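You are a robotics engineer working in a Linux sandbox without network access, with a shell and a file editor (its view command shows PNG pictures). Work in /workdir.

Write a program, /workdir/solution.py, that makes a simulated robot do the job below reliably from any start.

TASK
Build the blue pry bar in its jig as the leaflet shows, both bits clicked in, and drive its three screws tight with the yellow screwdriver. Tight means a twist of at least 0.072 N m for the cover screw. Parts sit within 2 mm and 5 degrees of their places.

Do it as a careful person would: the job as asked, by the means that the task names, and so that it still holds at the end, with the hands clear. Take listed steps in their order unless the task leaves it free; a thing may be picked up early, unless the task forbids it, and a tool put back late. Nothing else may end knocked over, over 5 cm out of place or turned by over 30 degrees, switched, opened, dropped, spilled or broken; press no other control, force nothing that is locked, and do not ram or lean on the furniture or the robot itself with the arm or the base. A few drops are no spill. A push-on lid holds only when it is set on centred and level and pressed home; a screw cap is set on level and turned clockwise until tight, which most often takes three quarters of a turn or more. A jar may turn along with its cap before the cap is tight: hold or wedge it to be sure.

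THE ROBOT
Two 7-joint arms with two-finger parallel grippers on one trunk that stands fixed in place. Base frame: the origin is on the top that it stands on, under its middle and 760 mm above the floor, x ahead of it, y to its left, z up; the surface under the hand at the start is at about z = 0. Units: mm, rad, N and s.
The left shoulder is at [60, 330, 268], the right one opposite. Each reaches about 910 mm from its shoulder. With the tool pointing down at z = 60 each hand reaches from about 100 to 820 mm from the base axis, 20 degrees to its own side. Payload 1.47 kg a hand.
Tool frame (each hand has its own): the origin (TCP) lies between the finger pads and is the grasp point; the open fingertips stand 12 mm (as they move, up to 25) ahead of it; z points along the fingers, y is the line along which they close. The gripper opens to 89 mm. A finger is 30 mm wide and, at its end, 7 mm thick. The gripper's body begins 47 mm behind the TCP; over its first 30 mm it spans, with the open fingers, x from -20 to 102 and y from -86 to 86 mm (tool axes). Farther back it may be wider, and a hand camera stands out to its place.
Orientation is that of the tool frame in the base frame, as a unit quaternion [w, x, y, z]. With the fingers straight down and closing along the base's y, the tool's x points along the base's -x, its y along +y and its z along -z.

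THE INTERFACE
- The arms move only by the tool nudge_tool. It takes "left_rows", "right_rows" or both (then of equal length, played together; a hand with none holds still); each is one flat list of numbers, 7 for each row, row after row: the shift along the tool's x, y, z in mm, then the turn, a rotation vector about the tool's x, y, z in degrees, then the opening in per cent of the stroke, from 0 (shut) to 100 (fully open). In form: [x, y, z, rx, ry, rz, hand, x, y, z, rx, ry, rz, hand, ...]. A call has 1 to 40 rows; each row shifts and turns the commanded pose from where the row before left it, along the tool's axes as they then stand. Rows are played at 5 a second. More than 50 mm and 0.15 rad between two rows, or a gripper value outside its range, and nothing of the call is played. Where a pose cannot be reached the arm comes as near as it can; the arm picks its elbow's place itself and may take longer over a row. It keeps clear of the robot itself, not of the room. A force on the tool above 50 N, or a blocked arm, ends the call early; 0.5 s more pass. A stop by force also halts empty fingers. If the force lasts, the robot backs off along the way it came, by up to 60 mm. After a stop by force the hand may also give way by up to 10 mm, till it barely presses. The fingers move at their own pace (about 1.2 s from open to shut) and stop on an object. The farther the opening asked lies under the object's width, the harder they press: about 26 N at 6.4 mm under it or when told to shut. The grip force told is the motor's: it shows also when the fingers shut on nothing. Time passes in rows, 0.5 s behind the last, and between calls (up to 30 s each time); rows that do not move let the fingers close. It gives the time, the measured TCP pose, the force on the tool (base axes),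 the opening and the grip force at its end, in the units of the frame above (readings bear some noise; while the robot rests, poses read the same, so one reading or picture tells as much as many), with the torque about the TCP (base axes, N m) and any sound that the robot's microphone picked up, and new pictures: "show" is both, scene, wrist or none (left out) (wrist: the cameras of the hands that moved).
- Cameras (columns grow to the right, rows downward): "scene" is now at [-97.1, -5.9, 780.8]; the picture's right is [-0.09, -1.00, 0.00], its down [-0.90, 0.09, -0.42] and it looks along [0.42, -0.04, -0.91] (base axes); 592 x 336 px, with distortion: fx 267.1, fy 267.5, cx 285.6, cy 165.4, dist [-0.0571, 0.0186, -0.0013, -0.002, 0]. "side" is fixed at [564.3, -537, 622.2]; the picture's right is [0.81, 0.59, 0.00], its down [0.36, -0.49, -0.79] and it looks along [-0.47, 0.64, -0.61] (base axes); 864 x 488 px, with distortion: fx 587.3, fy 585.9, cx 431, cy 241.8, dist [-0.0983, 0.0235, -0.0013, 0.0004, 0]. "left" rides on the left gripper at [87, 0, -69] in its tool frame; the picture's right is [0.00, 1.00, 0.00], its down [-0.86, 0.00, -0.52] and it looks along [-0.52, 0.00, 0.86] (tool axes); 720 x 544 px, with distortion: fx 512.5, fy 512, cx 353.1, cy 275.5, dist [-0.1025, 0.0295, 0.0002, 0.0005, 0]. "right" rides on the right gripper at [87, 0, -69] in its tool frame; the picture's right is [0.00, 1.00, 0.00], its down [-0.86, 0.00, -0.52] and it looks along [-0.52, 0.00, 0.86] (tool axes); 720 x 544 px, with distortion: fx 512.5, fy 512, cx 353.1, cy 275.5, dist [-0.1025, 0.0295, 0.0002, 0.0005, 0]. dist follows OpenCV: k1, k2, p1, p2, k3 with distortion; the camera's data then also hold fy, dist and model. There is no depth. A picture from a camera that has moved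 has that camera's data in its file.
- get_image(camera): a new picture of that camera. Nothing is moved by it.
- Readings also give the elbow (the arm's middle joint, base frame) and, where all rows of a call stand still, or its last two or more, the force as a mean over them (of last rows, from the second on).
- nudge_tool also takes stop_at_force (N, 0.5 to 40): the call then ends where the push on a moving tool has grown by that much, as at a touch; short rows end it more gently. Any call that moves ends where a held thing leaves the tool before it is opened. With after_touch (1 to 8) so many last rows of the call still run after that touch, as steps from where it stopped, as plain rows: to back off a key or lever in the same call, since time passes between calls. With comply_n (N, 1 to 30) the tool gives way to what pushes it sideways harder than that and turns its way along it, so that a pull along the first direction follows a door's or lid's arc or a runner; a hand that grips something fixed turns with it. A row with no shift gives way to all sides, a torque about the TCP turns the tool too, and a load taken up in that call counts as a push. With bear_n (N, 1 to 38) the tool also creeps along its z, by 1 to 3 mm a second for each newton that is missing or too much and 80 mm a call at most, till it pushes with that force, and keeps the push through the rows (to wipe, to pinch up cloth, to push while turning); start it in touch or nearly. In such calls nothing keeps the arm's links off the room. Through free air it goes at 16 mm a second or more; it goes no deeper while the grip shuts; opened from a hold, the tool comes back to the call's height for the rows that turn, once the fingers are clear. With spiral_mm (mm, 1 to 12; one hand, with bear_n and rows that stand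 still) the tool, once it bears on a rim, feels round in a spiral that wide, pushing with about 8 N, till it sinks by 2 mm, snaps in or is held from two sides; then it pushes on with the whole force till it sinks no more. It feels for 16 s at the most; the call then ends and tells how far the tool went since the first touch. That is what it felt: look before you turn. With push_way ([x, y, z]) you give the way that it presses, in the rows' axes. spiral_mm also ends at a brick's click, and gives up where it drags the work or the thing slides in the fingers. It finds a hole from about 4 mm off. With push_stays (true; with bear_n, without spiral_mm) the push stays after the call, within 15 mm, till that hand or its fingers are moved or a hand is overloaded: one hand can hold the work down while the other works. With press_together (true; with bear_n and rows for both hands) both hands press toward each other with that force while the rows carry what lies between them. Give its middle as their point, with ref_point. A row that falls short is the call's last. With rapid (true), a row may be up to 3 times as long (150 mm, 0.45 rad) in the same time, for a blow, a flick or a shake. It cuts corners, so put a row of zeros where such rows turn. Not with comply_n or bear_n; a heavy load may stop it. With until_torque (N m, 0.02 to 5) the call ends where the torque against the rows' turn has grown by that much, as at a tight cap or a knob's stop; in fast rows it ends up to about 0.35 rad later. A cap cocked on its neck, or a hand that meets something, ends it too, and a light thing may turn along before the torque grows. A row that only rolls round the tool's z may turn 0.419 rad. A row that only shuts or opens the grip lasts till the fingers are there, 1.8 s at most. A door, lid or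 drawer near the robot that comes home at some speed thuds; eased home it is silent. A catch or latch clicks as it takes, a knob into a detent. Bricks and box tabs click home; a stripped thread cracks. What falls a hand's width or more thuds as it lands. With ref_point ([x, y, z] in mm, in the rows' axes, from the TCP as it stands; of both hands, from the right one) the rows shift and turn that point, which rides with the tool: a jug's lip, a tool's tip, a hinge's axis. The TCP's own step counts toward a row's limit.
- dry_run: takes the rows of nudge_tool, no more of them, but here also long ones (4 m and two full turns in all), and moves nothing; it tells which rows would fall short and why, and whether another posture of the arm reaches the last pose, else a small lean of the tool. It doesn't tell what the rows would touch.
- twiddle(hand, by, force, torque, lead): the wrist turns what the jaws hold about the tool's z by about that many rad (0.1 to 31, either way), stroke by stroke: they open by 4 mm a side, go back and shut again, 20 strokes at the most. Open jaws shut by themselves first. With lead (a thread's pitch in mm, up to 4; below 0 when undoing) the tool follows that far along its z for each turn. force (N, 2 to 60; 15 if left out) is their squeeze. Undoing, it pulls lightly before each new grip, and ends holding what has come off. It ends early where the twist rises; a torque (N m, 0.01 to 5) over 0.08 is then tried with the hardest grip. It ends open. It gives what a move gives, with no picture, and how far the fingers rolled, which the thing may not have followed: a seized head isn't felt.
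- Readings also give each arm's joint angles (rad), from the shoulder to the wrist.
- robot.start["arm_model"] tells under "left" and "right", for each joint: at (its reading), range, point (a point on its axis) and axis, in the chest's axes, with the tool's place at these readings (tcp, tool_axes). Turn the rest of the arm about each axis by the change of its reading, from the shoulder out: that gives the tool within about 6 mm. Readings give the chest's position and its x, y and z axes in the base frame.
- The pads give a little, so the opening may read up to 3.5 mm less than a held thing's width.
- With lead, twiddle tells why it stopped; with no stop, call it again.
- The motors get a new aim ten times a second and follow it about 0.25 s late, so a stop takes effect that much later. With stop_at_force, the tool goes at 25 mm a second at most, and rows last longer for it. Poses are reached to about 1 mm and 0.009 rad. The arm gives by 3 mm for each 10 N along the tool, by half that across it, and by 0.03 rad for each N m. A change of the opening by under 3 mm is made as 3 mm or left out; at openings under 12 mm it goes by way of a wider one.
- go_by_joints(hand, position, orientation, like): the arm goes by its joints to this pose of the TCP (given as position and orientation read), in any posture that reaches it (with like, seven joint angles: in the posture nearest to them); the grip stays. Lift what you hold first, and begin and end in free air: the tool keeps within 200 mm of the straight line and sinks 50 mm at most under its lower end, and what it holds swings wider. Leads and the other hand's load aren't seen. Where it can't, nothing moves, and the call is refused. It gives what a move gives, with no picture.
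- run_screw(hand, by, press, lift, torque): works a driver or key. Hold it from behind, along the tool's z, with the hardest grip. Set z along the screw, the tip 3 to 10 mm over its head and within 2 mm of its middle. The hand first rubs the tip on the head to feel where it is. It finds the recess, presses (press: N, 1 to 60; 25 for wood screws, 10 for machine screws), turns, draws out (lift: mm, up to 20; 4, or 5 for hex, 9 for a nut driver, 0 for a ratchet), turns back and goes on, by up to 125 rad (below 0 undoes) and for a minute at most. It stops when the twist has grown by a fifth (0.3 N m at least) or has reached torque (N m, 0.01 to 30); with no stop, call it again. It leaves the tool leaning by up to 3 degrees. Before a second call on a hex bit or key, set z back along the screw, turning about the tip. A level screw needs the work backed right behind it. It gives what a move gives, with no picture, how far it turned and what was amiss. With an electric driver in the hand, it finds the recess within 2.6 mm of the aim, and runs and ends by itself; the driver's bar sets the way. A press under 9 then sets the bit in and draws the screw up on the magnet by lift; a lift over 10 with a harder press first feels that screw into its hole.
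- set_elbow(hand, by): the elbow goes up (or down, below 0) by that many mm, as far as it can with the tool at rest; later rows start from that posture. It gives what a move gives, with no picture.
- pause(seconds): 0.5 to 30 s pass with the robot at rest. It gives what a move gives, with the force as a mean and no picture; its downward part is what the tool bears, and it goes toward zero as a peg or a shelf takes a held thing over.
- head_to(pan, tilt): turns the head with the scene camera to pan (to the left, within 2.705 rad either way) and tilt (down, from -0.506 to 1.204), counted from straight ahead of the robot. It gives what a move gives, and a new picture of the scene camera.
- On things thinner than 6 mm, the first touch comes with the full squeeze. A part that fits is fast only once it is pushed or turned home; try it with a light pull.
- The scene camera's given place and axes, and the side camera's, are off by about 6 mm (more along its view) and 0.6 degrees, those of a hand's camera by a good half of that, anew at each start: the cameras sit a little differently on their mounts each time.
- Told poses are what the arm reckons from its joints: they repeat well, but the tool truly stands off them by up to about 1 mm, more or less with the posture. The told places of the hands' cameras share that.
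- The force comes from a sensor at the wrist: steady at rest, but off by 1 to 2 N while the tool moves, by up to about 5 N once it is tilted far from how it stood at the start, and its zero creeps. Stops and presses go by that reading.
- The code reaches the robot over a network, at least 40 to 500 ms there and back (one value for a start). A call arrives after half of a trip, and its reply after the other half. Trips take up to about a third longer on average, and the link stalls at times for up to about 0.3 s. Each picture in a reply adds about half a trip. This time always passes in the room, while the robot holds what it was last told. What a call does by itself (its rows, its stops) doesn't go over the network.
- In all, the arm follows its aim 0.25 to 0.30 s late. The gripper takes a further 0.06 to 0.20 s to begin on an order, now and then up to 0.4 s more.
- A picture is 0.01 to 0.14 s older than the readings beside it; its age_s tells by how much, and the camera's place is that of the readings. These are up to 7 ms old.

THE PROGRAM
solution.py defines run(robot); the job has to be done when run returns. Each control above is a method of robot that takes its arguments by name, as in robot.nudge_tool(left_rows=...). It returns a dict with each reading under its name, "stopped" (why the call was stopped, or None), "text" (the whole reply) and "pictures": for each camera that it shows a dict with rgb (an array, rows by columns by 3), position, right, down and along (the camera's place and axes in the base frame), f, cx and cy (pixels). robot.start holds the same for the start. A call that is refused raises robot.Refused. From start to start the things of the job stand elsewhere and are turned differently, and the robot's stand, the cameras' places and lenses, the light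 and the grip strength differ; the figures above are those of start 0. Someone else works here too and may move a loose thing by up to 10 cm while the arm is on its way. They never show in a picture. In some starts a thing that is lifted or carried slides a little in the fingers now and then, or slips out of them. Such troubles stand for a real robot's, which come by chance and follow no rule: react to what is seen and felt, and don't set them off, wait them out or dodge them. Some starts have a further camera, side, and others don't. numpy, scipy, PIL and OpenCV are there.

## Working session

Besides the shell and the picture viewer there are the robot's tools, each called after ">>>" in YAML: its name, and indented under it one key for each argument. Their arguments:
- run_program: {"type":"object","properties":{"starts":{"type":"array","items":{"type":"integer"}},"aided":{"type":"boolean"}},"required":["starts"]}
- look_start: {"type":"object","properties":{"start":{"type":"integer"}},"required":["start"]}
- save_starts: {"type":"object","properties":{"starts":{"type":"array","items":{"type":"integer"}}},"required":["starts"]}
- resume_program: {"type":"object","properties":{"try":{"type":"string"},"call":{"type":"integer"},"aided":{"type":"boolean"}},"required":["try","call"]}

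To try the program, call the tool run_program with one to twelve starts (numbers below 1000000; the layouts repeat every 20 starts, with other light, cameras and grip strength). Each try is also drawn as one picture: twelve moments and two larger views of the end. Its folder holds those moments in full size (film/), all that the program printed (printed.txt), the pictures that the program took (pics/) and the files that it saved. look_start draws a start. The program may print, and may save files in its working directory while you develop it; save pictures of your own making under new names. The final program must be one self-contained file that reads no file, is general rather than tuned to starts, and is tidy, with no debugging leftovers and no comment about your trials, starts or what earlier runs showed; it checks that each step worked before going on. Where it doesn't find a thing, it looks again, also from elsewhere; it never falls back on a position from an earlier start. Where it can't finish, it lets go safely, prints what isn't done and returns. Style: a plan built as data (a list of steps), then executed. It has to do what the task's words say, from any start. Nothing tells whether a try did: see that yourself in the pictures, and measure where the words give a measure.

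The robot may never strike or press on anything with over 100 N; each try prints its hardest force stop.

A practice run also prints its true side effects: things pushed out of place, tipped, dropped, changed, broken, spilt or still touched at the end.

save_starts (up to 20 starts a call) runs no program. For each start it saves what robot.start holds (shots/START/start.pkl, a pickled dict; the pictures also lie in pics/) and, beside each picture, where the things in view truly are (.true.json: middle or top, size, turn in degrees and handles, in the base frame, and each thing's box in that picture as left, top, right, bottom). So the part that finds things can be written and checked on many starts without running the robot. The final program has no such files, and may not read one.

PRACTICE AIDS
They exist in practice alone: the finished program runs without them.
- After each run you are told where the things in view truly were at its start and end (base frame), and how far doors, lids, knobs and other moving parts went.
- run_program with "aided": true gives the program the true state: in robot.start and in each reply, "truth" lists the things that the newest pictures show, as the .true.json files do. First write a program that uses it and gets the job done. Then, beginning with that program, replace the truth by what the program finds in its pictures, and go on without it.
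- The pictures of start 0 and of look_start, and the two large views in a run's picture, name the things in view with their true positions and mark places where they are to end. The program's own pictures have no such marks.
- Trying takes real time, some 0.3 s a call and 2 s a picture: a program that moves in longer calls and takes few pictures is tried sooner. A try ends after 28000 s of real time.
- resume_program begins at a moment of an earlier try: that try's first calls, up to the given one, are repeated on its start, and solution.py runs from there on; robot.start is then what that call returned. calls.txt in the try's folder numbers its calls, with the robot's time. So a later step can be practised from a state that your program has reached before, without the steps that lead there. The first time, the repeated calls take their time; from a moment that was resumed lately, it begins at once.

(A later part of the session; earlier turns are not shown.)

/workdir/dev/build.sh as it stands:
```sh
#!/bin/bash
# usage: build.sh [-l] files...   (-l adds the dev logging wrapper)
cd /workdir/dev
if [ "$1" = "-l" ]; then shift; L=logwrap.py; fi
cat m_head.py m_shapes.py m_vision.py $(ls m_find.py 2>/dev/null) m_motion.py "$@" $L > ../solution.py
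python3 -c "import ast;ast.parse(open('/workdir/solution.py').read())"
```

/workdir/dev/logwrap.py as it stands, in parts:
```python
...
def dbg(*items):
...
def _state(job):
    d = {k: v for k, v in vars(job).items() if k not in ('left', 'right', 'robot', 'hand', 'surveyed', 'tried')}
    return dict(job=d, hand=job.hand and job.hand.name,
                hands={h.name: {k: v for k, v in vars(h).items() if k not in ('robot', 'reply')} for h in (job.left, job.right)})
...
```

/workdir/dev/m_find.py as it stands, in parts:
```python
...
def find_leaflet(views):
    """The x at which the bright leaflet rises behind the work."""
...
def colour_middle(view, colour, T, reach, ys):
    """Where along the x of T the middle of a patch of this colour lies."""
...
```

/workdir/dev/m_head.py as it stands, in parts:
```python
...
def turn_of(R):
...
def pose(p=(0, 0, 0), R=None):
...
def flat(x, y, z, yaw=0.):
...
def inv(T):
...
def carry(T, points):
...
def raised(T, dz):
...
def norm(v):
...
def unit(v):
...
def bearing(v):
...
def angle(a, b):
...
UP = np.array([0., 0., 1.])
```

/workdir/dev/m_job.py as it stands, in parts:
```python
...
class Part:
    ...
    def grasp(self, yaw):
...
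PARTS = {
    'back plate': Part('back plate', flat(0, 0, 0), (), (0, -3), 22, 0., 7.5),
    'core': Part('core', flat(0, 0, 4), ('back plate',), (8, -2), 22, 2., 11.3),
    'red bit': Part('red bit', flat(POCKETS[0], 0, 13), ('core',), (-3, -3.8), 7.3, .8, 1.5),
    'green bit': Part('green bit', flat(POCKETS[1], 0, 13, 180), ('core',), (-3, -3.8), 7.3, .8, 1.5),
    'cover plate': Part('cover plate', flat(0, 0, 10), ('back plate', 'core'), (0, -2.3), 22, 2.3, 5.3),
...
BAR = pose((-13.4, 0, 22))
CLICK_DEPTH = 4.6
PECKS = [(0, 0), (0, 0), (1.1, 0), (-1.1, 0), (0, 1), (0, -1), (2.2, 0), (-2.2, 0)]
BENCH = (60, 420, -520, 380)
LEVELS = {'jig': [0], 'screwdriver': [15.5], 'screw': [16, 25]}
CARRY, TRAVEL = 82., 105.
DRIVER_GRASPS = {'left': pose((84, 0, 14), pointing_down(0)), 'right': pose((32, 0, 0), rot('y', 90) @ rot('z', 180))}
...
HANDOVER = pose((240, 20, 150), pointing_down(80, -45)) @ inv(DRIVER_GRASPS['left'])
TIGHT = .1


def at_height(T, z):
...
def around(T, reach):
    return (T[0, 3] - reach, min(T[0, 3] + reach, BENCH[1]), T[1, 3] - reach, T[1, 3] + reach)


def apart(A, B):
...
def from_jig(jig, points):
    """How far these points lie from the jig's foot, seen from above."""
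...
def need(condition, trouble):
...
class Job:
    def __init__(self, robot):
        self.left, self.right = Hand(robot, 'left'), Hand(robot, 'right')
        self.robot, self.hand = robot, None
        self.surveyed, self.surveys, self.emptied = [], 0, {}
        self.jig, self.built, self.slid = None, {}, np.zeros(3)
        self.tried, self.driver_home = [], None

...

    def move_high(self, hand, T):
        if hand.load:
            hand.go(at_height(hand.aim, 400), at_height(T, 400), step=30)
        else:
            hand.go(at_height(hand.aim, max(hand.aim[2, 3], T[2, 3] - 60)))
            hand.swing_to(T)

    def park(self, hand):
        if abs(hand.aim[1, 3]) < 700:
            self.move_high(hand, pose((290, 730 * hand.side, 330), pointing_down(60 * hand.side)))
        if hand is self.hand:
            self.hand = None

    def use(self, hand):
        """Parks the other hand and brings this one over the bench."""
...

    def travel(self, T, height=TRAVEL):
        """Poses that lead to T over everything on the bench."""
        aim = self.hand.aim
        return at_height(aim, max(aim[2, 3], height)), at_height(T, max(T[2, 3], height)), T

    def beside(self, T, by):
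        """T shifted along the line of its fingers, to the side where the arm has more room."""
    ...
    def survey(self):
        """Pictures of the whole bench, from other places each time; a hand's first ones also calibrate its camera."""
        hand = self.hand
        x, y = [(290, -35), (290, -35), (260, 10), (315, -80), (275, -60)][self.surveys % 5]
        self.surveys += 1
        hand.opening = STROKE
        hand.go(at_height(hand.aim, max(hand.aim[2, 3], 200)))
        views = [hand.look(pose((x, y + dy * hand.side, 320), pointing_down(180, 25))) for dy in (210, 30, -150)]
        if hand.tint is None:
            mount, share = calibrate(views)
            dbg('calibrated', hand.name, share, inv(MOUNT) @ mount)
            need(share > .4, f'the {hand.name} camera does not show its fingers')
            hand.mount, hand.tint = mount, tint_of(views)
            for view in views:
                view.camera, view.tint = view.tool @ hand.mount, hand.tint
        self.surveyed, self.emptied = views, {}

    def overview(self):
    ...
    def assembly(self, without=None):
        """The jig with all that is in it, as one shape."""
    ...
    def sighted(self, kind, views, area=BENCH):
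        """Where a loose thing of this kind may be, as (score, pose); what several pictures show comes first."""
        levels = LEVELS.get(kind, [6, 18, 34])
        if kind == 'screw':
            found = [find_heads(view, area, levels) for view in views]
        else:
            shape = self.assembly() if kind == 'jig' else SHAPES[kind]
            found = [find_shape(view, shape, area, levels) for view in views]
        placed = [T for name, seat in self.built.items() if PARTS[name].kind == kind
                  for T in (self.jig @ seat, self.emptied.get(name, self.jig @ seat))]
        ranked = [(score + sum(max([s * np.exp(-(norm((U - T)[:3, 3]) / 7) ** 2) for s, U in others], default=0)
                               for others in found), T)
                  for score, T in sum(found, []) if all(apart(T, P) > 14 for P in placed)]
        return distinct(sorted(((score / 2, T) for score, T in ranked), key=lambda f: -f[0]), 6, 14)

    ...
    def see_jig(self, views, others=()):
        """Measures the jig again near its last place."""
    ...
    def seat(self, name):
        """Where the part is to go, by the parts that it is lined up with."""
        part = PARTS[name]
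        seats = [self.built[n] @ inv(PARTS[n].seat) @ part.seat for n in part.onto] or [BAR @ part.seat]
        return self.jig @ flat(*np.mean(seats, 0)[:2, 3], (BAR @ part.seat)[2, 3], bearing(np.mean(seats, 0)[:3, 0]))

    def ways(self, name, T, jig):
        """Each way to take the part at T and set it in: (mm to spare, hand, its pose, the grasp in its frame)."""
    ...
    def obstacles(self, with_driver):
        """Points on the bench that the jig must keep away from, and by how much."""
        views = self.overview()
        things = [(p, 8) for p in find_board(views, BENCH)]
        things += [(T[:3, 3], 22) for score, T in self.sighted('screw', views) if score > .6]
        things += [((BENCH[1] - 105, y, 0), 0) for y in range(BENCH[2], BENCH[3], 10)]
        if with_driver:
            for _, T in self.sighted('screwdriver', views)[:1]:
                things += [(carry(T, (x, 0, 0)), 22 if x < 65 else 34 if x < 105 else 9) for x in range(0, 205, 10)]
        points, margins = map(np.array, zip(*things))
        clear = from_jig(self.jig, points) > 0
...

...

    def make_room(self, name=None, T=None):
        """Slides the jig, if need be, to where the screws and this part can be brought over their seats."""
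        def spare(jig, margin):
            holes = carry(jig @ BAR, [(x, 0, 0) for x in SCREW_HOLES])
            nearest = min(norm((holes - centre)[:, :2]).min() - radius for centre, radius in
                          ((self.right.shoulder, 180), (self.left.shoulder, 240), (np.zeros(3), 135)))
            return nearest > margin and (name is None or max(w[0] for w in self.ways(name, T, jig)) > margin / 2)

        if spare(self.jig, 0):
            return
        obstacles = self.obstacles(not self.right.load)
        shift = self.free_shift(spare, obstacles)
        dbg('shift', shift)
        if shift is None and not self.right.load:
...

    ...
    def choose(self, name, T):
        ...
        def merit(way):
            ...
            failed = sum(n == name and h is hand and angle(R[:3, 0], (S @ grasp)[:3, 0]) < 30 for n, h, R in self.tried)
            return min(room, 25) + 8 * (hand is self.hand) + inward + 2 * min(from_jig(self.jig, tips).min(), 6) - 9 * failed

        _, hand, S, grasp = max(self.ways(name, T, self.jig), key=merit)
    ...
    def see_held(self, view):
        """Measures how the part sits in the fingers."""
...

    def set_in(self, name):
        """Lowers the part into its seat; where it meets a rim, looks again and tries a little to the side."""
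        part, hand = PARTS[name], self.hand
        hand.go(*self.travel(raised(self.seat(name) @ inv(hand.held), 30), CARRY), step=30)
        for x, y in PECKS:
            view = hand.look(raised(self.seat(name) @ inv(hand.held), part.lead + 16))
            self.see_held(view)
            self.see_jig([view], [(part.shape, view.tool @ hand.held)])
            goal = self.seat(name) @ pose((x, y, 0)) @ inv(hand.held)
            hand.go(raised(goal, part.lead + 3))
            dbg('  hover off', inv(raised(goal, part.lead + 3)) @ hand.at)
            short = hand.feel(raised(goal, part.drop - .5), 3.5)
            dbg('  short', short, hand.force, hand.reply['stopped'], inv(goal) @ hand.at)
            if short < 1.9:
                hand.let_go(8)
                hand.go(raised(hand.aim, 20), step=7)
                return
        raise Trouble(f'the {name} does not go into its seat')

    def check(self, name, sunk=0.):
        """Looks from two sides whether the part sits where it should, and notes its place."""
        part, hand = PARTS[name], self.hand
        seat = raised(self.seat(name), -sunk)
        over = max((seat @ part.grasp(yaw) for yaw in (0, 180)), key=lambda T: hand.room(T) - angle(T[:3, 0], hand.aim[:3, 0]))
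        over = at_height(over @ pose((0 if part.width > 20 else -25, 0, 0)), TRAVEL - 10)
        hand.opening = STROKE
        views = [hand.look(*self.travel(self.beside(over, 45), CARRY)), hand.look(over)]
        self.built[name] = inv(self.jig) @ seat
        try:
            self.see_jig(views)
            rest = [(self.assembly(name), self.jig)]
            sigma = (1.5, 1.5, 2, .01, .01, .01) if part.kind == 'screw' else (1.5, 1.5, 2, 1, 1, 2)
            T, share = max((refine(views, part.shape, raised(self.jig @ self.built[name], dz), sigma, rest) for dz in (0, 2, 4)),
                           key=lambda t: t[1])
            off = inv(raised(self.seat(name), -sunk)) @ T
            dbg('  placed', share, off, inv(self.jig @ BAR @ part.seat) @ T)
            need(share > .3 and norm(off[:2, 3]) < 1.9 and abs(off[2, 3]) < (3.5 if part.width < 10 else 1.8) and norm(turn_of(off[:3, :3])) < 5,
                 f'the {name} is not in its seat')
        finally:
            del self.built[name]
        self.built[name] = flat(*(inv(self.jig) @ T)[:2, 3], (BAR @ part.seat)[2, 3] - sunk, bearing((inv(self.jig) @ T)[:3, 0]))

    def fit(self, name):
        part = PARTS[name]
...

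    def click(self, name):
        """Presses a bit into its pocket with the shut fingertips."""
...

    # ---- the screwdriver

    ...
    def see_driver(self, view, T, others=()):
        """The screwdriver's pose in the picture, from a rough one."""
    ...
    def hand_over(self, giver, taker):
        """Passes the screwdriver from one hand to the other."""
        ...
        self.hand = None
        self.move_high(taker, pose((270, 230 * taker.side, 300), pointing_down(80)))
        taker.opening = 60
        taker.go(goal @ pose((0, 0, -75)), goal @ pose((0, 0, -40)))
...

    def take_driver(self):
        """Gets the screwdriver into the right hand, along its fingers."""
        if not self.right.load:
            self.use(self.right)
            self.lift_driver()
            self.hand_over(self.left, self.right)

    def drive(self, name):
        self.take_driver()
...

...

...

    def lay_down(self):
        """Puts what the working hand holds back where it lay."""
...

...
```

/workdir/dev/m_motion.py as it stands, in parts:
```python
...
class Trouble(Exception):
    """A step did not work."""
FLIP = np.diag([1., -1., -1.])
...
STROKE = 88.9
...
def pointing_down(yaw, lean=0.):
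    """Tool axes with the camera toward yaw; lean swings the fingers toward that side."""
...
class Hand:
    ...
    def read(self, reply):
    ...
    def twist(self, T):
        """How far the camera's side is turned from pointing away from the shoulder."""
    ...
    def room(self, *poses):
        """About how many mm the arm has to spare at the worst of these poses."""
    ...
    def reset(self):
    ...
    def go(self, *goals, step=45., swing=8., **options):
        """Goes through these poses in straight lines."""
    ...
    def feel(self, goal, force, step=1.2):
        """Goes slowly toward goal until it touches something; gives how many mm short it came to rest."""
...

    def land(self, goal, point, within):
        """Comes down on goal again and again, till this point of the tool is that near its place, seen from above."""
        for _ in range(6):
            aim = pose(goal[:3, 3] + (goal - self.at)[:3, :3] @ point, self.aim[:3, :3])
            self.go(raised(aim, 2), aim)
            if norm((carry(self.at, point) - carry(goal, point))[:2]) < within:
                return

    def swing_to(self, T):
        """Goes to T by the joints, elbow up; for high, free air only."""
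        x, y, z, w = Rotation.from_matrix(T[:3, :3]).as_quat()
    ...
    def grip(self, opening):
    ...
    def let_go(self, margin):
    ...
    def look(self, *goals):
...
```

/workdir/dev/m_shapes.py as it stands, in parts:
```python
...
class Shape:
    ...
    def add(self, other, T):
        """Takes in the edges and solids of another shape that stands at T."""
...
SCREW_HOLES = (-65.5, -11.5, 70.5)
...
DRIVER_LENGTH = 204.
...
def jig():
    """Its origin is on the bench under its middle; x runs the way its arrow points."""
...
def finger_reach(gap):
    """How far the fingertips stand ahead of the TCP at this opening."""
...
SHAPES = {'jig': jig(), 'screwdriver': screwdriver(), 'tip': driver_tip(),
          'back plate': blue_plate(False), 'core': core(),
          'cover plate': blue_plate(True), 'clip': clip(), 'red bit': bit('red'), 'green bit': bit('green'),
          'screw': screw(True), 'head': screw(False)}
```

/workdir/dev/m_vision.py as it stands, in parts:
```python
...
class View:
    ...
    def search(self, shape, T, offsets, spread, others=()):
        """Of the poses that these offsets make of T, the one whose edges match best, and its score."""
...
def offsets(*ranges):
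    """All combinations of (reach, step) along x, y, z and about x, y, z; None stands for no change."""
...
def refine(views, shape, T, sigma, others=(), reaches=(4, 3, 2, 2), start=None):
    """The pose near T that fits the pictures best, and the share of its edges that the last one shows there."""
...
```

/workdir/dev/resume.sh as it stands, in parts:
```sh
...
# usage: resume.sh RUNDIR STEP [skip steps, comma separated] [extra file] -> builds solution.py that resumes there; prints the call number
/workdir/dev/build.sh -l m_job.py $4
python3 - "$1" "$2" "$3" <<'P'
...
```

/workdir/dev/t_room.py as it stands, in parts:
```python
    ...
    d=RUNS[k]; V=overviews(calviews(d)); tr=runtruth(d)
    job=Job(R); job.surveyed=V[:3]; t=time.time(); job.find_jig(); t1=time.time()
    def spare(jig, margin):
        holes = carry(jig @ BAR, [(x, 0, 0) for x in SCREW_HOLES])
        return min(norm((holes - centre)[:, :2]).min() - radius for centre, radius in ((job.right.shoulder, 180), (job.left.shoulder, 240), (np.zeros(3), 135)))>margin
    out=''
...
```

```bash
cd /workdir/dev; cat > edit.py <<'E'
def sub(f, a, b, many=False):
    f='/workdir/dev/'+f; s=open(f).read(); assert s.count(a)>=1, (f,a); assert many or s.count(a)==1,(f,a,s.count(a)); open(f,'w').write(s.replace(a,b))
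def between(f, a, b, new):
    f='/workdir/dev/'+f; s=open(f).read(); i=s.index(a); j=s.index(b,i+1) if b else len(s); open(f,'w').write(s[:i]+new+s[j:])
E
python3 - <<'E'
exec(open('/workdir/dev/edit.py').read())
between('m_motion.py','    def land(','    def swing_to','''    def land(self, goal, point, within):
        """Rises a little and comes down again, till this point of the tool is so near its place at goal."""
        for _ in range(8):
            miss = (carry(goal, point) - carry(self.at, point)) * (1, 1, 0)
            if norm(miss) < within:
                return
            aim = pose(.7 * miss) @ self.aim
            self.go(raised(aim, 2), aim)

''')
J='m_job.py'
sub(J,"""CLICK_DEPTH = 4.6
""","""CLICK_DEPTH, BIT_AIM = 4.6, -.25
""")
sub(J,"BENCH = (60, 420, -520, 380)\n","BENCH = (60, 420, -520, 380)\nSTATIONS = [(-45, 325), (45, 330), (128, 450)]\n")
sub(J,"CARRY, TRAVEL = 82., 105.","CARRY, TRAVEL, HIGH = 82., 105., 390.")
sub(J,"TIGHT = .1\n","TWIST = .12\n")
sub(J,"    return (T[0, 3] - reach, min(T[0, 3] + reach, BENCH[1]), T[1, 3] - reach, T[1, 3] + reach)","    return (T[0, 3] - reach, T[0, 3] + reach, T[1, 3] - reach, T[1, 3] + reach)")
between(J,"    def move_high(","    def travel(",'''    def swing_by(self, hand, stations):
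        """Rises and swings round the shoulder; each station is a bearing toward the hand's own side and a radius."""
        if hand.aim[2, 3] < HIGH - 90:
            hand.go(at_height(hand.aim, HIGH - 60))
        for way, radius in stations:
            T = flat(*hand.shoulder[:2], HIGH, way * hand.side) @ pose((radius, 0, 0), FLIP)
            hand.swing_to(T)

    def park(self, hand):
        if hand is self.hand:
            self.hand = None
        if not hand.parked:
            way = hand.side * bearing(hand.aim[:3, 3] - hand.shoulder)
            self.swing_by(hand, [s for s in STATIONS if s[0] > way - 30])
            hand.parked = True

    def fetch(self, hand):
        """Brings the hand high over the bench, elbow up."""
        self.swing_by(hand, STATIONS[hand.parked::-1])
        hand.parked = False

    def use(self, hand):
        """Parks the other hand and brings this one over the bench."""
        if hand is not self.hand:
            self.park(self.left if hand is self.right else self.right)
            self.fetch(hand)
            self.hand = hand
        if hand.tint is None:
            self.survey()

''')
sub(J,"""        hand.go(at_height(hand.aim, max(hand.aim[2, 3], 200)))
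        views = [hand.look(pose((x, y + dy * hand.side, 320), pointing_down(180, 25))) for dy in (210, 30, -150)]
""","""        places = [pose((x, y + dy * hand.side, 320), pointing_down(180, 25)) for dy in (210, 30, -150)]
        if hand.aim[2, 3] < 200:
            hand.go(at_height(hand.aim, 200))
        hand.swing_to(places[0])
        views = [hand.look(T) for T in places]
""")
sub(J,"""        self.surveyed, self.emptied = views, {}
""","""        if hand.leaflet == np.inf:
            self.left.leaflet = self.right.leaflet = find_leaflet(views)
            dbg('leaflet', hand.leaflet)
        self.surveyed, self.emptied = views, {}
""")
sub(J,"""        levels = LEVELS.get(kind, [6, 18, 34])
""","""        levels = LEVELS.get(kind, [6, 18, 34])
        area = (area[0], min(area[1], self.right.leaflet - 5), *area[2:])
""")
sub(J,"        things += [((BENCH[1] - 105, y, 0), 0) for y in range(BENCH[2], BENCH[3], 10)]","        things += [((self.right.leaflet, y, 0), 25) for y in range(BENCH[2], BENCH[3], 10)]")
between(J,"    def make_room(","        obstacles = self.obstacles(not self.right.load)\n        shift",'''    def make_room(self, name=None, T=None):
        """Slides the jig, if need be, to where the screws and this part can be brought over their seats."""
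        at_source = name and max(hand.room(S @ grasp) for _, hand, S, grasp in self.ways(name, T, self.jig))

        def spare(jig, margin):
            holes = carry(jig @ BAR, [(x, 0, 0) for x in SCREW_HOLES])
            nearest = min(norm((holes - centre)[:, :2]).min() - radius for centre, radius in
                          ((self.right.shoulder, 165), (self.left.shoulder, 220), (np.zeros(3), 135)))
            return nearest > margin and (not name or max(w[0] for w in self.ways(name, T, jig)) > min(margin / 2, at_source - 1))

        if spare(self.jig, 0):
            return
''')
sub(J,"""            return min(room, 25) + 8 * (hand is self.hand) + inward + 2 * min(from_jig(self.jig, tips).min(), 6) - 9 * failed
""","""            twist = abs(hand.twist(self.seat(name) @ grasp))
            return (min(room, 25) + 8 * (hand is self.hand) + inward + 2 * min(from_jig(self.jig, tips).min(), 6)
                    - twist / 20 - 9 * failed)
""")
between(J,"    def set_in(","    def fit(",'''    def set_in(self, name):
        """Lowers the part into its seat; where it meets a rim, looks again and tries a little to the side."""
        part, hand = PARTS[name], self.hand
        drift = np.zeros(3)
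        hand.go(*self.travel(raised(self.seat(name) @ inv(hand.held), 30), CARRY), step=30)
        for x, y in PECKS:
            view = hand.look(raised(self.seat(name) @ inv(hand.held), part.lead + 16))
            self.see_held(view)
            self.see_jig([view], [(part.shape, view.tool @ hand.held)])
            goal = pose(-drift) @ self.seat(name) @ pose((x + BIT_AIM * ('bit' in name), y, 0)) @ inv(hand.held)
            hand.go(raised(goal, part.lead + 3))
            dbg('  hover off', inv(raised(goal, part.lead + 3)) @ hand.at)
            short = hand.feel(raised(goal, part.drop - .5), 3.5)
            dbg('  short', short, hand.force, hand.reply['stopped'], inv(goal) @ hand.at)
            if short < 1.9:
                hand.let_go(8)
                hand.go(raised(hand.aim, 20), step=7)
                return
            drift = (hand.at - goal)[:3, 3] * (.8, .8, 0)
            early = (hand.at - goal)[2, 3] - part.lead
            if part.kind == 'screw' and abs(early) < 2:
                hand.held = hand.held @ pose((0, 0, -early))
        raise Trouble(f'the {name} does not go into its seat')

    def grasp_at(self, name, T):
        """The part's grasp at T that has room and needs the least turn from where the hand is."""
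        hand = self.hand
        return max((T @ PARTS[name].grasp(yaw) for yaw in (0, 180)), key=lambda G: hand.room(G) - angle(G[:3, 0], hand.aim[:3, 0]))

    def over(self, name):
        """A pose from which the hand's camera sees the part's seat well."""
        return at_height(self.grasp_at(name, self.seat(name)) @ pose((0 if PARTS[name].width > 20 else -25, 0, 0)), TRAVEL - 10)

    def check(self, name, sunk=0.):
        """Looks from two sides whether the part sits where it should, and notes its place."""
        part, hand, over = PARTS[name], self.hand, self.over(name)
        hand.opening = STROKE
        views = [hand.look(*self.travel(self.beside(over, 45), CARRY)), hand.look(over)]
        self.built[name] = inv(self.jig) @ raised(self.seat(name), -sunk)
        try:
            self.see_jig(views)
            rest = [(self.assembly(name), self.jig)]
            sigma = (1.5, 1.5, 2, .01, .01, .01) if part.kind == 'screw' else (1.5, 1.5, 2, 1, 1, 2)
            T, share = max((refine(views, part.shape, raised(self.jig @ self.built[name], dz), sigma, rest) for dz in (0, 2, 4)),
                           key=lambda t: t[1])
            off = inv(raised(self.seat(name), -sunk)) @ T
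            dbg('  placed', share, off, inv(self.jig @ BAR @ part.seat) @ T)
            need(share > .3 and norm(off[:2, 3]) < 1.9 and abs(off[2, 3]) < (3.5 if part.width < 10 else 1.8)
                 and norm(turn_of(off[:3, :3])) < 5, f'the {name} is not in its seat')
        finally:
            del self.built[name]
        self.built[name] = flat(*(inv(self.jig) @ T)[:2, 3], (BAR @ part.seat)[2, 3] - sunk, bearing((inv(self.jig) @ T)[:3, 0]))

''')
between(J,"    def click(","    # ---- the screwdriver",'''    def bit_offset(self, name):
        """How far the bit lies toward its tip from the middle of its pocket, by its band and the pocket's dots."""
        self.hand.opening = STROKE
        view = self.hand.look(*self.travel(self.over(name), CARRY))
        self.see_jig([view])
        colour, seat = name.split()[0], self.seat(name)
        return (colour_middle(view, colour, seat @ pose((-3.05, 0, 3.2)), 6, (-1, 0, 1))
                - colour_middle(view, colour, seat @ pose((0, 0, -3)), 4.5, (-8.3, -7.6, -6.9, 6.9, 7.6, 8.3)))

    def shift_bit(self, name, by):
        """Takes the bit where it lies on its pocket and sets it down so much nearer its tip."""
        part, hand, seat = PARTS[name], self.hand, self.seat(name)
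        goal = raised(self.grasp_at(name, seat), part.drop)
        hand.opening = part.width + 10
        hand.go(raised(goal, 25), raised(goal, 8))
        need(hand.feel(goal, 3) < 2.5, f'a finger met something at the {name}')
        hand.grip(0)
        dbg('  regrip', hand.gap, inv(goal) @ hand.at)
        start = hand.at
        if hand.gap > 3:
            hand.land(pose(by * seat[:3, 0]) @ hand.at, np.zeros(3), .3)
        dbg('  shifted', by, hand.gap, (hand.at - start)[:3, 3] @ seat[:3, :3])
        hand.let_go(8)
        hand.go(raised(hand.aim, 20), step=7)

    def press_bit(self, name):
        """Presses on the bit with the shut fingertips; says whether it clicked."""
        hand = self.hand
        top = self.seat(name) @ pose((-2, 0, 3.2 + finger_reach(0)))
        goal = pose(top[:3, 3], self.grasp_at(name, top)[:3, :3])
        hand.opening = 0
        hand.go(raised(goal, 25))
        hand.grip(0)
        hand.go(raised(goal, 4))
        for force in (15, 26):
            hand.feel(raised(goal, -CLICK_DEPTH - 2 - .4 * force), force)
            clicked = 'snap' in hand.reply['text']
            dbg('  press', hand.force, inv(goal) @ hand.at, hand.reply['stopped'], clicked)
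            if clicked:
                break
        hand.go(raised(goal, 25), step=8)
        return clicked

    def click(self, name):
        """Centres the bit on its pocket and presses it home."""
        if name not in self.built:
            self.fit(name)
        if name not in self.clicked:
            for _ in range(4):
                off = self.bit_offset(name) - BIT_AIM
                dbg('  offset', off)
                if abs(off) < .55:
                    break
                self.shift_bit(name, -off)
            if not self.press_bit(name):
                self.shift_bit(name, -1.2)
                need(self.press_bit(name), f'the {name} does not click in')
            self.clicked.add(name)
        self.built[name] = inv(self.jig) @ raised(self.seat(name), -CLICK_DEPTH)

''')
sub(J,"self.tried, self.driver_home = [], None","self.tried, self.clicked, self.driver_home = [], set(), None")
sub(J,"""    def check(self, name, sunk=0.):""","""    def check(self, name):""")
sub(J,"inv(self.jig) @ raised(self.seat(name), -sunk)\n        try","inv(self.jig) @ self.seat(name)\n        try")
sub(J,"off = inv(raised(self.seat(name), -sunk)) @ T","off = inv(self.seat(name)) @ T")
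sub(J,"(BAR @ part.seat)[2, 3] - sunk, bearing","(BAR @ part.seat)[2, 3], bearing")
sub(J,"""        if name not in self.built:
            self.fit(name)
        if name not in self.clicked:
            for _ in range(4):
                off = self.bit_offset(name) - BIT_AIM
                dbg('  offset', off)
                if abs(off) < .55:
                    break
                self.shift_bit(name, -off)
            if not self.press_bit(name):
                self.shift_bit(name, -1.2)
                need(self.press_bit(name), f'the {name} does not click in')
            self.clicked.add(name)
""","""        for _ in range(4):
            off = self.bit_offset(name) - BIT_AIM
            dbg('  offset', off)
            if abs(off) < .55:
                break
            self.shift_bit(name, -off)
        if not self.press_bit(name):
            self.shift_bit(name, -1.2)
            need(self.press_bit(name), f'the {name} does not click in')
""")
sub(J,"self.tried, self.clicked, self.driver_home = [], set(), None","self.tried, self.driver_home = [], None")
sub(J,"""        self.move_high(taker, pose((270, 230 * taker.side, 300), pointing_down(80)))
""","""        self.swing_by(taker, STATIONS[1:2] if taker.parked else [])
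        taker.parked = False
        taker.swing_to(pose((270, 230 * taker.side, 300), pointing_down(80)))
""")
between(J,"    def drive(","    def lay_down(",'''    def see_tip(self):
        """Where the screwdriver's point is in the tool frame, from its outline against the bare top of the jig."""
        hand = self.right
        tip = carry(hand.held, (DRIVER_LENGTH, 0, 0))
        for _ in range(2):
            ground = carry(self.jig, (-18, 22, 16))
            R = pointing_down(bearing(ground - hand.shoulder))
            view = hand.look(pose(ground + R @ (38 * unit(hand.mount[:3, 3] - tip) - tip), R))
            hand.held = inv(view.tool) @ self.see_driver(view, view.tool @ hand.held)
            rough = pose((*tip[:2], carry(hand.held, (DRIVER_LENGTH, 0, 0))[2]))
            T = view.search(SHAPES['tip'], view.tool @ rough, offsets((9, .4), (3, .4), None, None, None, None), 1)[0]
            T, share = refine([view], SHAPES['tip'], T, (1, 1, .01, .01, .01, .01), reaches=(2, 2))
            tip, moved_by = (inv(view.tool) @ T)[:3, 3], apart(inv(view.tool) @ T, rough)
            dbg('  tip', share, tip, carry(hand.held, (DRIVER_LENGTH, 0, 0)))
            self.see_jig([view], [(SHAPES['screwdriver'], view.tool @ hand.held)])
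            if share > .4 and moved_by < 4:
                break
        need(share > .4, "the screwdriver's tip is not in sight")
        return tip

    def drive(self, name):
        """Turns the screw till the twist is reached, and again to see that it holds."""
        hand = self.right
        self.take_driver()
        self.hand = None
        self.use(hand)
        tip = self.see_tip()

        def over(height):
            head = carry(self.jig @ self.built[name], (0, 0, 16 + height))
            R = pointing_down(bearing(head - hand.shoulder))
            return pose(head - R @ tip, R)

        hand.go(at_height(hand.aim, over(16)[2, 3]))
        view = hand.look(over(16))
        self.see_jig([view], [(SHAPES['screwdriver'], view.tool @ hand.held)])
        hand.go(over(6))
        hand.land(over(6), tip, .7)
        hand.look()
        dbg('  aim', carry(hand.at, tip), carry(over(6), tip), hand.room(hand.at))
        stops = 0
        for _ in range(6):
            hand.read(self.robot.run_screw(hand='right', by=60, press=10, lift=4, torque=TWIST))
            hand.reset()
            stopped, turned = hand.reply['stopped'], hand.reply['turned']
            height = carry(inv(self.jig @ BAR) @ hand.at, tip)[2]
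            dbg('  turned', turned, stopped, height, carry(hand.at, tip), angle(hand.at[:3, 2], -UP), hand.gap,
                [l for l in hand.reply['text'].split('\\n') if not l.startswith(('left', 'right_', 'chest', 'head', 'turned', 'stopped'))])
            need(not stopped or 'twist has grown' in stopped, f'the {name} could not be turned: {stopped}')
            stops = stops + 1 if stopped and turned < 1 else int(bool(stopped))
            if stops == 2:
                break
        hand.look(raised(hand.aim, 10))
        need(stops == 2, f'the {name} does not come tight')

''')
sub(J,"""        self.use(self.right)
        self.hand_over(self.right, self.left)""","""        self.hand = None
        self.use(self.right)
        self.hand_over(self.right, self.left)""")
E
sed -i "s/'surveyed', 'tried')/'surveyed', 'tried')/" logwrap.py; ./build.sh -l m_job.py
sed -i 's/job.right.shoulder, 180), (job.left.shoulder, 240)/job.right.shoulder, 165), (job.left.shoulder, 220)/; s/job.surveyed=V\[:3\];/job.surveyed=V[:3]; job.left.leaflet=job.right.leaflet=find_leaflet(V[:3]); print(job.left.leaflet,end=" ");/' t_room.py; cd ..; timeout 500 python3 dev/t_room.py 0 2 4 10 12 15 16 18 19
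```

```text
382.0 0 [196.03 -109.33 0.00 | 0.00 0.00 -118.26]  1.75*0 1.22*9 1.16*9 0.41 0.38 0.37 1.6 0.0 2.0
380.0 2 [198.04 -255.74 0.00 | 0.00 0.00 -89.94] (array([32.,  0.,  0.]), array([32.,  0.,  0.])) 1.75*0 1.71*9 1.70*9 0.35 0.34 0.34 1.6 4.5 1.8
318.0 4 [182.75 -250.49 0.00 | 0.00 0.00 -89.86] (None, array([48.,  0.,  0.])) 1.43*0 1.35*0 1.08*9 0.35 0.34 0.34 1.5 4.6 1.4
332.0 10 [169.38 -279.59 0.00 | 0.00 0.00 95.64] (None, array([56.,  4.,  0.])) 1.17*9 1.04*9 0.93*9 0.48 0.46 0.33 1.5 4.8 1.5
330.0 12 [185.96 -249.38 0.00 | 0.00 0.00 -90.03] (None, array([40., 16.,  0.])) 1.81*9 1.74*9 1.30*9 0.40 0.38 0.33 1.6 4.3 1.4
330.0 15 [149.83 -192.08 0.00 | 0.00 0.00 -88.36] (array([36., 32.,  0.]), array([36., 32.,  0.])) 1.74*0 1.54*9 1.06*9 0.34 0.33 0.33 1.4 4.3 1.6
382.0 16 [193.66 -169.92 0.00 | 0.00 0.00 126.58]  1.90*0 1.35*9 1.28*8 0.44 0.41 0.39 1.5 0.0 1.9
380.0 18 [220.35 -264.23 0.00 | 0.00 0.00 109.66]  1.67*9 1.54*9 1.28*9 0.38 0.34 0.32 1.7 0.0 1.8
382.0 19 [185.71 -120.43 0.00 | 0.00 0.00 154.03]  1.24*9 1.14*9 1.04*9 0.50 0.35 0.33 1.5 0.0 1.9
```

>>> run_program:
  starts: [53,40,44,42]

```text
start 53: the program ran to its end; ended at 273 s after 116 calls; force stops 0; side effects: none; picture: runs/025_start53/film.png
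truly, at the start (base frame, mm): pry bar jig middle [235.0, -150.0, 15.0], turned -90.0 degrees; pry bar back plate middle [238.0, 118.0, 24.0], turned -85.0 degrees; pry bar core middle [280.0, 116.0, 19.0], turned -85.0 degrees; pry bar cover plate middle [321.0, 126.0, 17.0], turned -85.0 degrees; pocket clip middle [190.0, 183.0, 19.0], turned -85.0 degrees; red banded bit middle [195.0, 129.0, 19.0], turned -85.0 degrees; green banded bit middle [197.0, 98.0, 19.0], turned -85.0 degrees; cover screw middle [200.0, 65.0, 18.0], turned -85.0 degrees; cover screw middle [203.0, 37.0, 18.0], turned -85.0 degrees; cover screw middle [206.0, 9.0, 18.0], turned -85.0 degrees; pry bar leaflet middle [475.0, -50.0, 133.0], turned -90.0 degrees; steel parts dish middle [360.0, 355.0, 21.0], turned -90.0 degrees; parts board middle [259.0, 114.0, 11.0], turned -85.0 degrees; cross screwdriver middle [327.0, -213.0, 15.0], turned -91.0 degrees; wallet middle [660.0, 120.0, 9.0], turned -83.0 degrees; polishing cloth middle [630.0, 381.0, 1.0], its own corners [[524.0, 482.0, 1.0], [526.0, 287.0, 1.0], [724.0, 287.0, 2.0], [721.0, 482.0, 2.0]], 100% lying open
truly, at the end (base frame, mm): pry bar jig middle [235.0, -150.0, 15.0], turned -90.0 degrees; pry bar back plate middle [235.0, -136.0, 30.0], turned -90.0 degrees; pry bar core middle [235.0, -150.0, 29.0], turned -90.0 degrees; pry bar cover plate middle [313.0, 105.0, 19.0], turned -85.0 degrees; pocket clip middle [191.0, 182.0, 19.0], turned -85.0 degrees; red banded bit middle [235.0, -146.0, 30.0], turned -90.0 degrees; green banded bit middle [235.0, -176.0, 30.0], turned -90.0 degrees; cover screw middle [200.0, 64.0, 18.0], turned -84.0 degrees; cover screw middle [203.0, 36.0, 18.0], turned -85.0 degrees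; cover screw middle [205.0, 8.0, 18.0], turned -84.0 degrees; cross screwdriver middle [327.0, -213.0, 15.0], turned -91.0 degrees; pry bar leaflet middle [475.0, -50.0, 133.0], turned -90.0 degrees; cross screwdriver middle [304.0, -435.0, 11.0], turned 3.0 degrees; threadlocker cap middle [585.0, -380.0, 67.0], turned -80.0 degrees; flat screwdriver middle [309.0, -485.0, 11.0], turned -2.0 degrees; threadlocker stick middle [585.0, -380.0, 34.0], turned -80.0 degrees
truly, parts that move: kitchen scale tare button slides from 0 (shut) to 2 (open) mm: -0 at the start, -0 to -0 on the way, -0 at the end; calliper slide slides from 0 (shut) to 100 (open) mm: -0 at the start, -0 to -0 on the way, -0 at the end
Stopped because the left hand stopped short: out of reach. Not done: set the cover plate over the pins; set the clip on the rear pin; set the rear screw in its hole; set the middle screw in its hole; set the front screw in its hole; drive the rear screw tight; drive the middle screw tight; drive the front screw tight; slide the jig back; put the screwdriver back; take the hands clear.

start 40: the program ran to its end; ended at 370 s after 163 calls; force stops 0; side effects: none; picture: runs/025_start40/film.png
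truly, at the start (base frame, mm): pry bar jig middle [195.0, -109.0, 15.0], turned -118.0 degrees; pry bar back plate middle [249.0, 180.0, 24.0], turned 92.0 degrees; pry bar core middle [290.0, 176.0, 19.0], turned -88.0 degrees; pry bar cover plate middle [332.0, 183.0, 17.0], turned -88.0 degrees; pocket clip middle [204.0, 247.0, 19.0], turned -88.0 degrees; red banded bit middle [205.0, 193.0, 19.0], turned -88.0 degrees; green banded bit middle [207.0, 162.0, 19.0], turned -88.0 degrees; cover screw middle [201.0, 29.0, 8.0], turned -154.0 degrees; cover screw middle [209.0, 101.0, 18.0], turned -88.0 degrees; cover screw middle [210.0, 73.0, 18.0], turned -88.0 degrees; pry bar leaflet middle [475.0, 0.0, 133.0], turned -90.0 degrees; cross screwdriver middle [321.0, -167.0, 15.0], turned -97.0 degrees; wristwatch middle [610.0, -140.0, 5.0], turned -93.0 degrees; bunch of keys middle [630.0, 40.0, 3.0], turned -60.0 degrees; steel parts dish middle [360.0, 405.0, 21.0], turned -90.0 degrees; torch middle [700.0, -130.0, 22.0], turned -86.0 degrees
truly, at the end (base frame, mm): pry bar jig middle [195.0, -109.0, 15.0], turned -118.0 degrees; pry bar back plate middle [202.0, -97.0, 30.0], turned -118.0 degrees; pry bar core middle [195.0, -109.0, 29.0], turned -118.0 degrees; pry bar cover plate middle [202.0, -97.0, 33.0], turned -118.0 degrees; pocket clip middle [227.0, -58.0, 38.0], turned -94.0 degrees; red banded bit middle [197.0, -106.0, 30.0], turned -118.0 degrees; green banded bit middle [183.0, -132.0, 30.0], turned -118.0 degrees; cover screw middle [201.0, 29.0, 8.0], turned -154.0 degrees; cover screw middle [209.0, 101.0, 18.0], turned -88.0 degrees; cover screw middle [210.0, 73.0, 18.0], turned -88.0 degrees; cross screwdriver middle [321.0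, -167.0, 15.0], turned -97.0 degrees; cross screwdriver middle [304.0, -385.0, 11.0], turned 3.0 degrees; pry bar leaflet middle [475.0, 0.0, 133.0], turned -90.0 degrees; flat screwdriver middle [309.0, -435.0, 11.0], turned -2.0 degrees; threadlocker cap middle [585.0, -330.0, 67.0], turned -80.0 degrees; two millimetre hex bit middle [498.0, -382.0, 23.0], turned 0.0 degrees
truly, parts that move: calliper slide slides from 0 (shut) to 100 (open) mm: -0 at the start, -0 to -0 on the way, -0 at the end; kitchen scale tare button slides from 0 (shut) to 2 (open) mm: -0 at the start, -0 to -0 on the way, -0 at the end
Stopped because the left hand stopped short: out of reach. Not done: set the clip on the rear pin; set the rear screw in its hole; set the middle screw in its hole; set the front screw in its hole; drive the rear screw tight; drive the middle screw tight; drive the front screw tight; slide the jig back; put the screwdriver back; take the hands clear.

start 44: the program ran to its end; ended at 185 s after 74 calls; force stops 0; side effects: pb driver is still touched; picture: runs/025_start44/film.png
truly, at the start (base frame, mm): pry bar jig middle [185.0, -250.0, 15.0], turned -90.0 degrees; pry bar back plate middle [181.0, 39.0, 24.0], turned -88.0 degrees; pry bar core middle [224.0, 35.0, 19.0], turned -88.0 degrees; pry bar cover plate middle [265.0, 42.0, 17.0], turned -88.0 degrees; pocket clip middle [137.0, 106.0, 19.0], turned -88.0 degrees; red banded bit middle [139.0, 52.0, 19.0], turned -88.0 degrees; green banded bit middle [140.0, 21.0, 19.0], turned -88.0 degrees; threadlocker cap middle [535.0, -480.0, 67.0], turned -80.0 degrees; pry bar leaflet middle [412.0, -169.0, 133.0], turned -91.0 degrees; threadlocker stick middle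 [535.0, -480.0, 34.0], turned -80.0 degrees; size eight star bit middle [422.0, -532.0, 23.0], turned 0.0 degrees; two millimetre hex bit middle [448.0, -532.0, 23.0], turned 0.0 degrees; size ten star bit middle [422.0, -556.0, 23.0], turned 0.0 degrees; two and a half millimetre hex bit middle [448.0, -556.0, 23.0], turned 0.0 degrees; size fifteen star bit middle [422.0, -580.0, 23.0], turned 0.0 degrees; three millimetre hex bit middle [448.0, -580.0, 23.0], turned 0.0 degrees
truly, at the end (base frame, mm): pry bar jig middle [188.0, -250.0, 15.0], turned -92.0 degrees; pry bar back plate middle [181.0, 39.0, 24.0], turned -88.0 degrees; pry bar core middle [224.0, 35.0, 19.0], turned -88.0 degrees; pry bar cover plate middle [265.0, 42.0, 17.0], turned -88.0 degrees; pocket clip middle [137.0, 106.0, 19.0], turned -88.0 degrees; red banded bit middle [139.0, 52.0, 19.0], turned -88.0 degrees; green banded bit middle [140.0, 21.0, 19.0], turned -88.0 degrees; cover screw middle [147.0, -109.0, 8.0], turned 80.0 degrees; cover screw middle [177.0, -118.0, 8.0], turned 8.0 degrees; cover screw middle [144.0, -68.0, 18.0], turned -88.0 degrees; cross screwdriver middle [-218.0, -686.0, 318.0], turned -138.0 degrees; pry bar leaflet middle [412.0, -169.0, 133.0], turned -91.0 degrees; wristwatch middle [560.0, -290.0, 5.0], turned -93.0 degrees; parts board middle [203.0, 34.0, 11.0], turned -88.0 degrees; threadlocker cap middle [535.0, -480.0, 67.0], turned -80.0 degrees; threadlocker stick middle [535.0, -480.0, 34.0], turned -80.0 degrees
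truly, parts that move: calliper slide slides from 0 (shut) to 100 (open) mm: -0 at the start, -0 to -0 on the way, -0 at the end; kitchen scale tare button slides from 0 (shut) to 2 (open) mm: -0 at the start, -0 to -0 on the way, -0 at the end
Stopped because the left hand stopped short: out of reach. Not done: make room at the jig; lay the back plate in the jig; set the core over the pins; lay the red bit in the rear pocket; click the red bit in; lay the green bit in the front pocket; click the green bit in; set the cover plate over the pins; set the clip on the rear pin; set the rear screw in its hole; set the middle screw in its hole; set the front screw in its hole; drive the rear screw tight; drive the middle screw tight; drive the front screw tight; slide the jig back; put the screwdriver back; take the hands clear.

start 42: the program ran to its end; ended at 141 s after 47 calls; force stops 0; side effects: none; picture: runs/025_start42/film.png
truly, at the start (base frame, mm): pry bar jig middle [198.0, -257.0, 15.0], turned -90.0 degrees; pry bar back plate middle [247.0, 93.0, 24.0], turned -92.0 degrees; pry bar core middle [289.0, 86.0, 19.0], turned -92.0 degrees; pry bar cover plate middle [331.0, 90.0, 17.0], turned -92.0 degrees; pocket clip middle [207.0, 163.0, 19.0], turned -92.0 degrees; red banded bit middle [205.0, 109.0, 19.0], turned -92.0 degrees; green banded bit middle [204.0, 78.0, 19.0], turned -92.0 degrees; cover screw middle [218.0, -71.0, 8.0], turned -38.0 degrees; cover screw middle [202.0, 17.0, 18.0], turned -92.0 degrees; cover screw middle [202.0, -11.0, 18.0], turned -92.0 degrees; pry bar leaflet middle [475.0, -100.0, 133.0], turned -90.0 degrees; cross screwdriver middle [302.0, -266.0, 15.0], turned -102.0 degrees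; parts board middle [268.0, 87.0, 11.0], turned -92.0 degrees; threadlocker cap middle [585.0, -430.0, 67.0], turned -80.0 degrees; steel parts dish middle [360.0, 305.0, 21.0], turned -90.0 degrees; threadlocker stick middle [585.0, -430.0, 34.0], turned -80.0 degrees
truly, at the end (base frame, mm): pry bar jig middle [200.0, -257.0, 15.0], turned -91.0 degrees; pry bar back plate middle [247.0, 93.0, 24.0], turned -92.0 degrees; pry bar core middle [289.0, 86.0, 19.0], turned -92.0 degrees; pry bar cover plate middle [331.0, 90.0, 17.0], turned -92.0 degrees; pocket clip middle [207.0, 163.0, 19.0], turned -92.0 degrees; red banded bit middle [205.0, 109.0, 19.0], turned -92.0 degrees; green banded bit middle [204.0, 78.0, 19.0], turned -92.0 degrees; cover screw middle [218.0, -71.0, 8.0], turned -38.0 degrees; cover screw middle [202.0, 17.0, 18.0], turned -92.0 degrees; cover screw middle [202.0, -11.0, 18.0], turned -92.0 degrees; cross screwdriver middle [302.0, -266.0, 15.0], turned -102.0 degrees; pry bar leaflet middle [475.0, -100.0, 133.0], turned -90.0 degrees; parts board middle [268.0, 87.0, 11.0], turned -92.0 degrees; cross screwdriver middle [304.0, -485.0, 11.0], turned 3.0 degrees; flat screwdriver middle [309.0, -535.0, 11.0], turned -2.0 degrees; magnetic bit handle middle [294.0, -585.0, 11.0], turned 1.0 degrees
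truly, parts that move: kitchen scale tare button slides from 0 (shut) to 2 (open) mm: -0 at the start, -0 to -0 on the way, -0 at the end; calliper slide slides from 0 (shut) to 100 (open) mm: -0 at the start, -0 to -0 on the way, -0 at the end
Stopped because the jig met something. Not done: make room at the jig; lay the back plate in the jig; set the core over the pins; lay the red bit in the rear pocket; click the red bit in; lay the green bit in the front pocket; click the green bit in; set the cover plate over the pins; set the clip on the rear pin; set the rear screw in its hole; set the middle screw in its hole; set the front screw in its hole; drive the rear screw tight; drive the middle screw tight; drive the front screw tight; slide the jig back; put the screwdriver back; take the hands clear.
```

```bash
cd /workdir; ls runs | tail -8; cat dev/short.sh; wc -l dev/m_*.py
```

```text
021_start13
022_start13
023_start13
024_start13
025_start40
025_start42
025_start44
025_start53
#!/bin/bash
# usage: short.sh RUN [from-pattern]
sed -e 's/stopped in row \([0-9]*\) ([a-z]* hand): the force on the tool changed by as much as was asked; the commanded pose now lies on the row.s line, as far along as the tool got/STOP\1/' -e 's/-0\.0\b/0/g' -e 's/\b0\.0\b/0/g' /workdir/runs/$1/dbg.txt | sed -n "/${2:-.}/,\$p" | cut -c1-${3:-170}
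   174 dev/m_find.py
    75 dev/m_head.py
   694 dev/m_job.py
   240 dev/m_job_draft.py
   589 dev/m_job_v1.py
   181 dev/m_motion.py
   243 dev/m_shapes.py
   182 dev/m_vision.py
  2378 total
```

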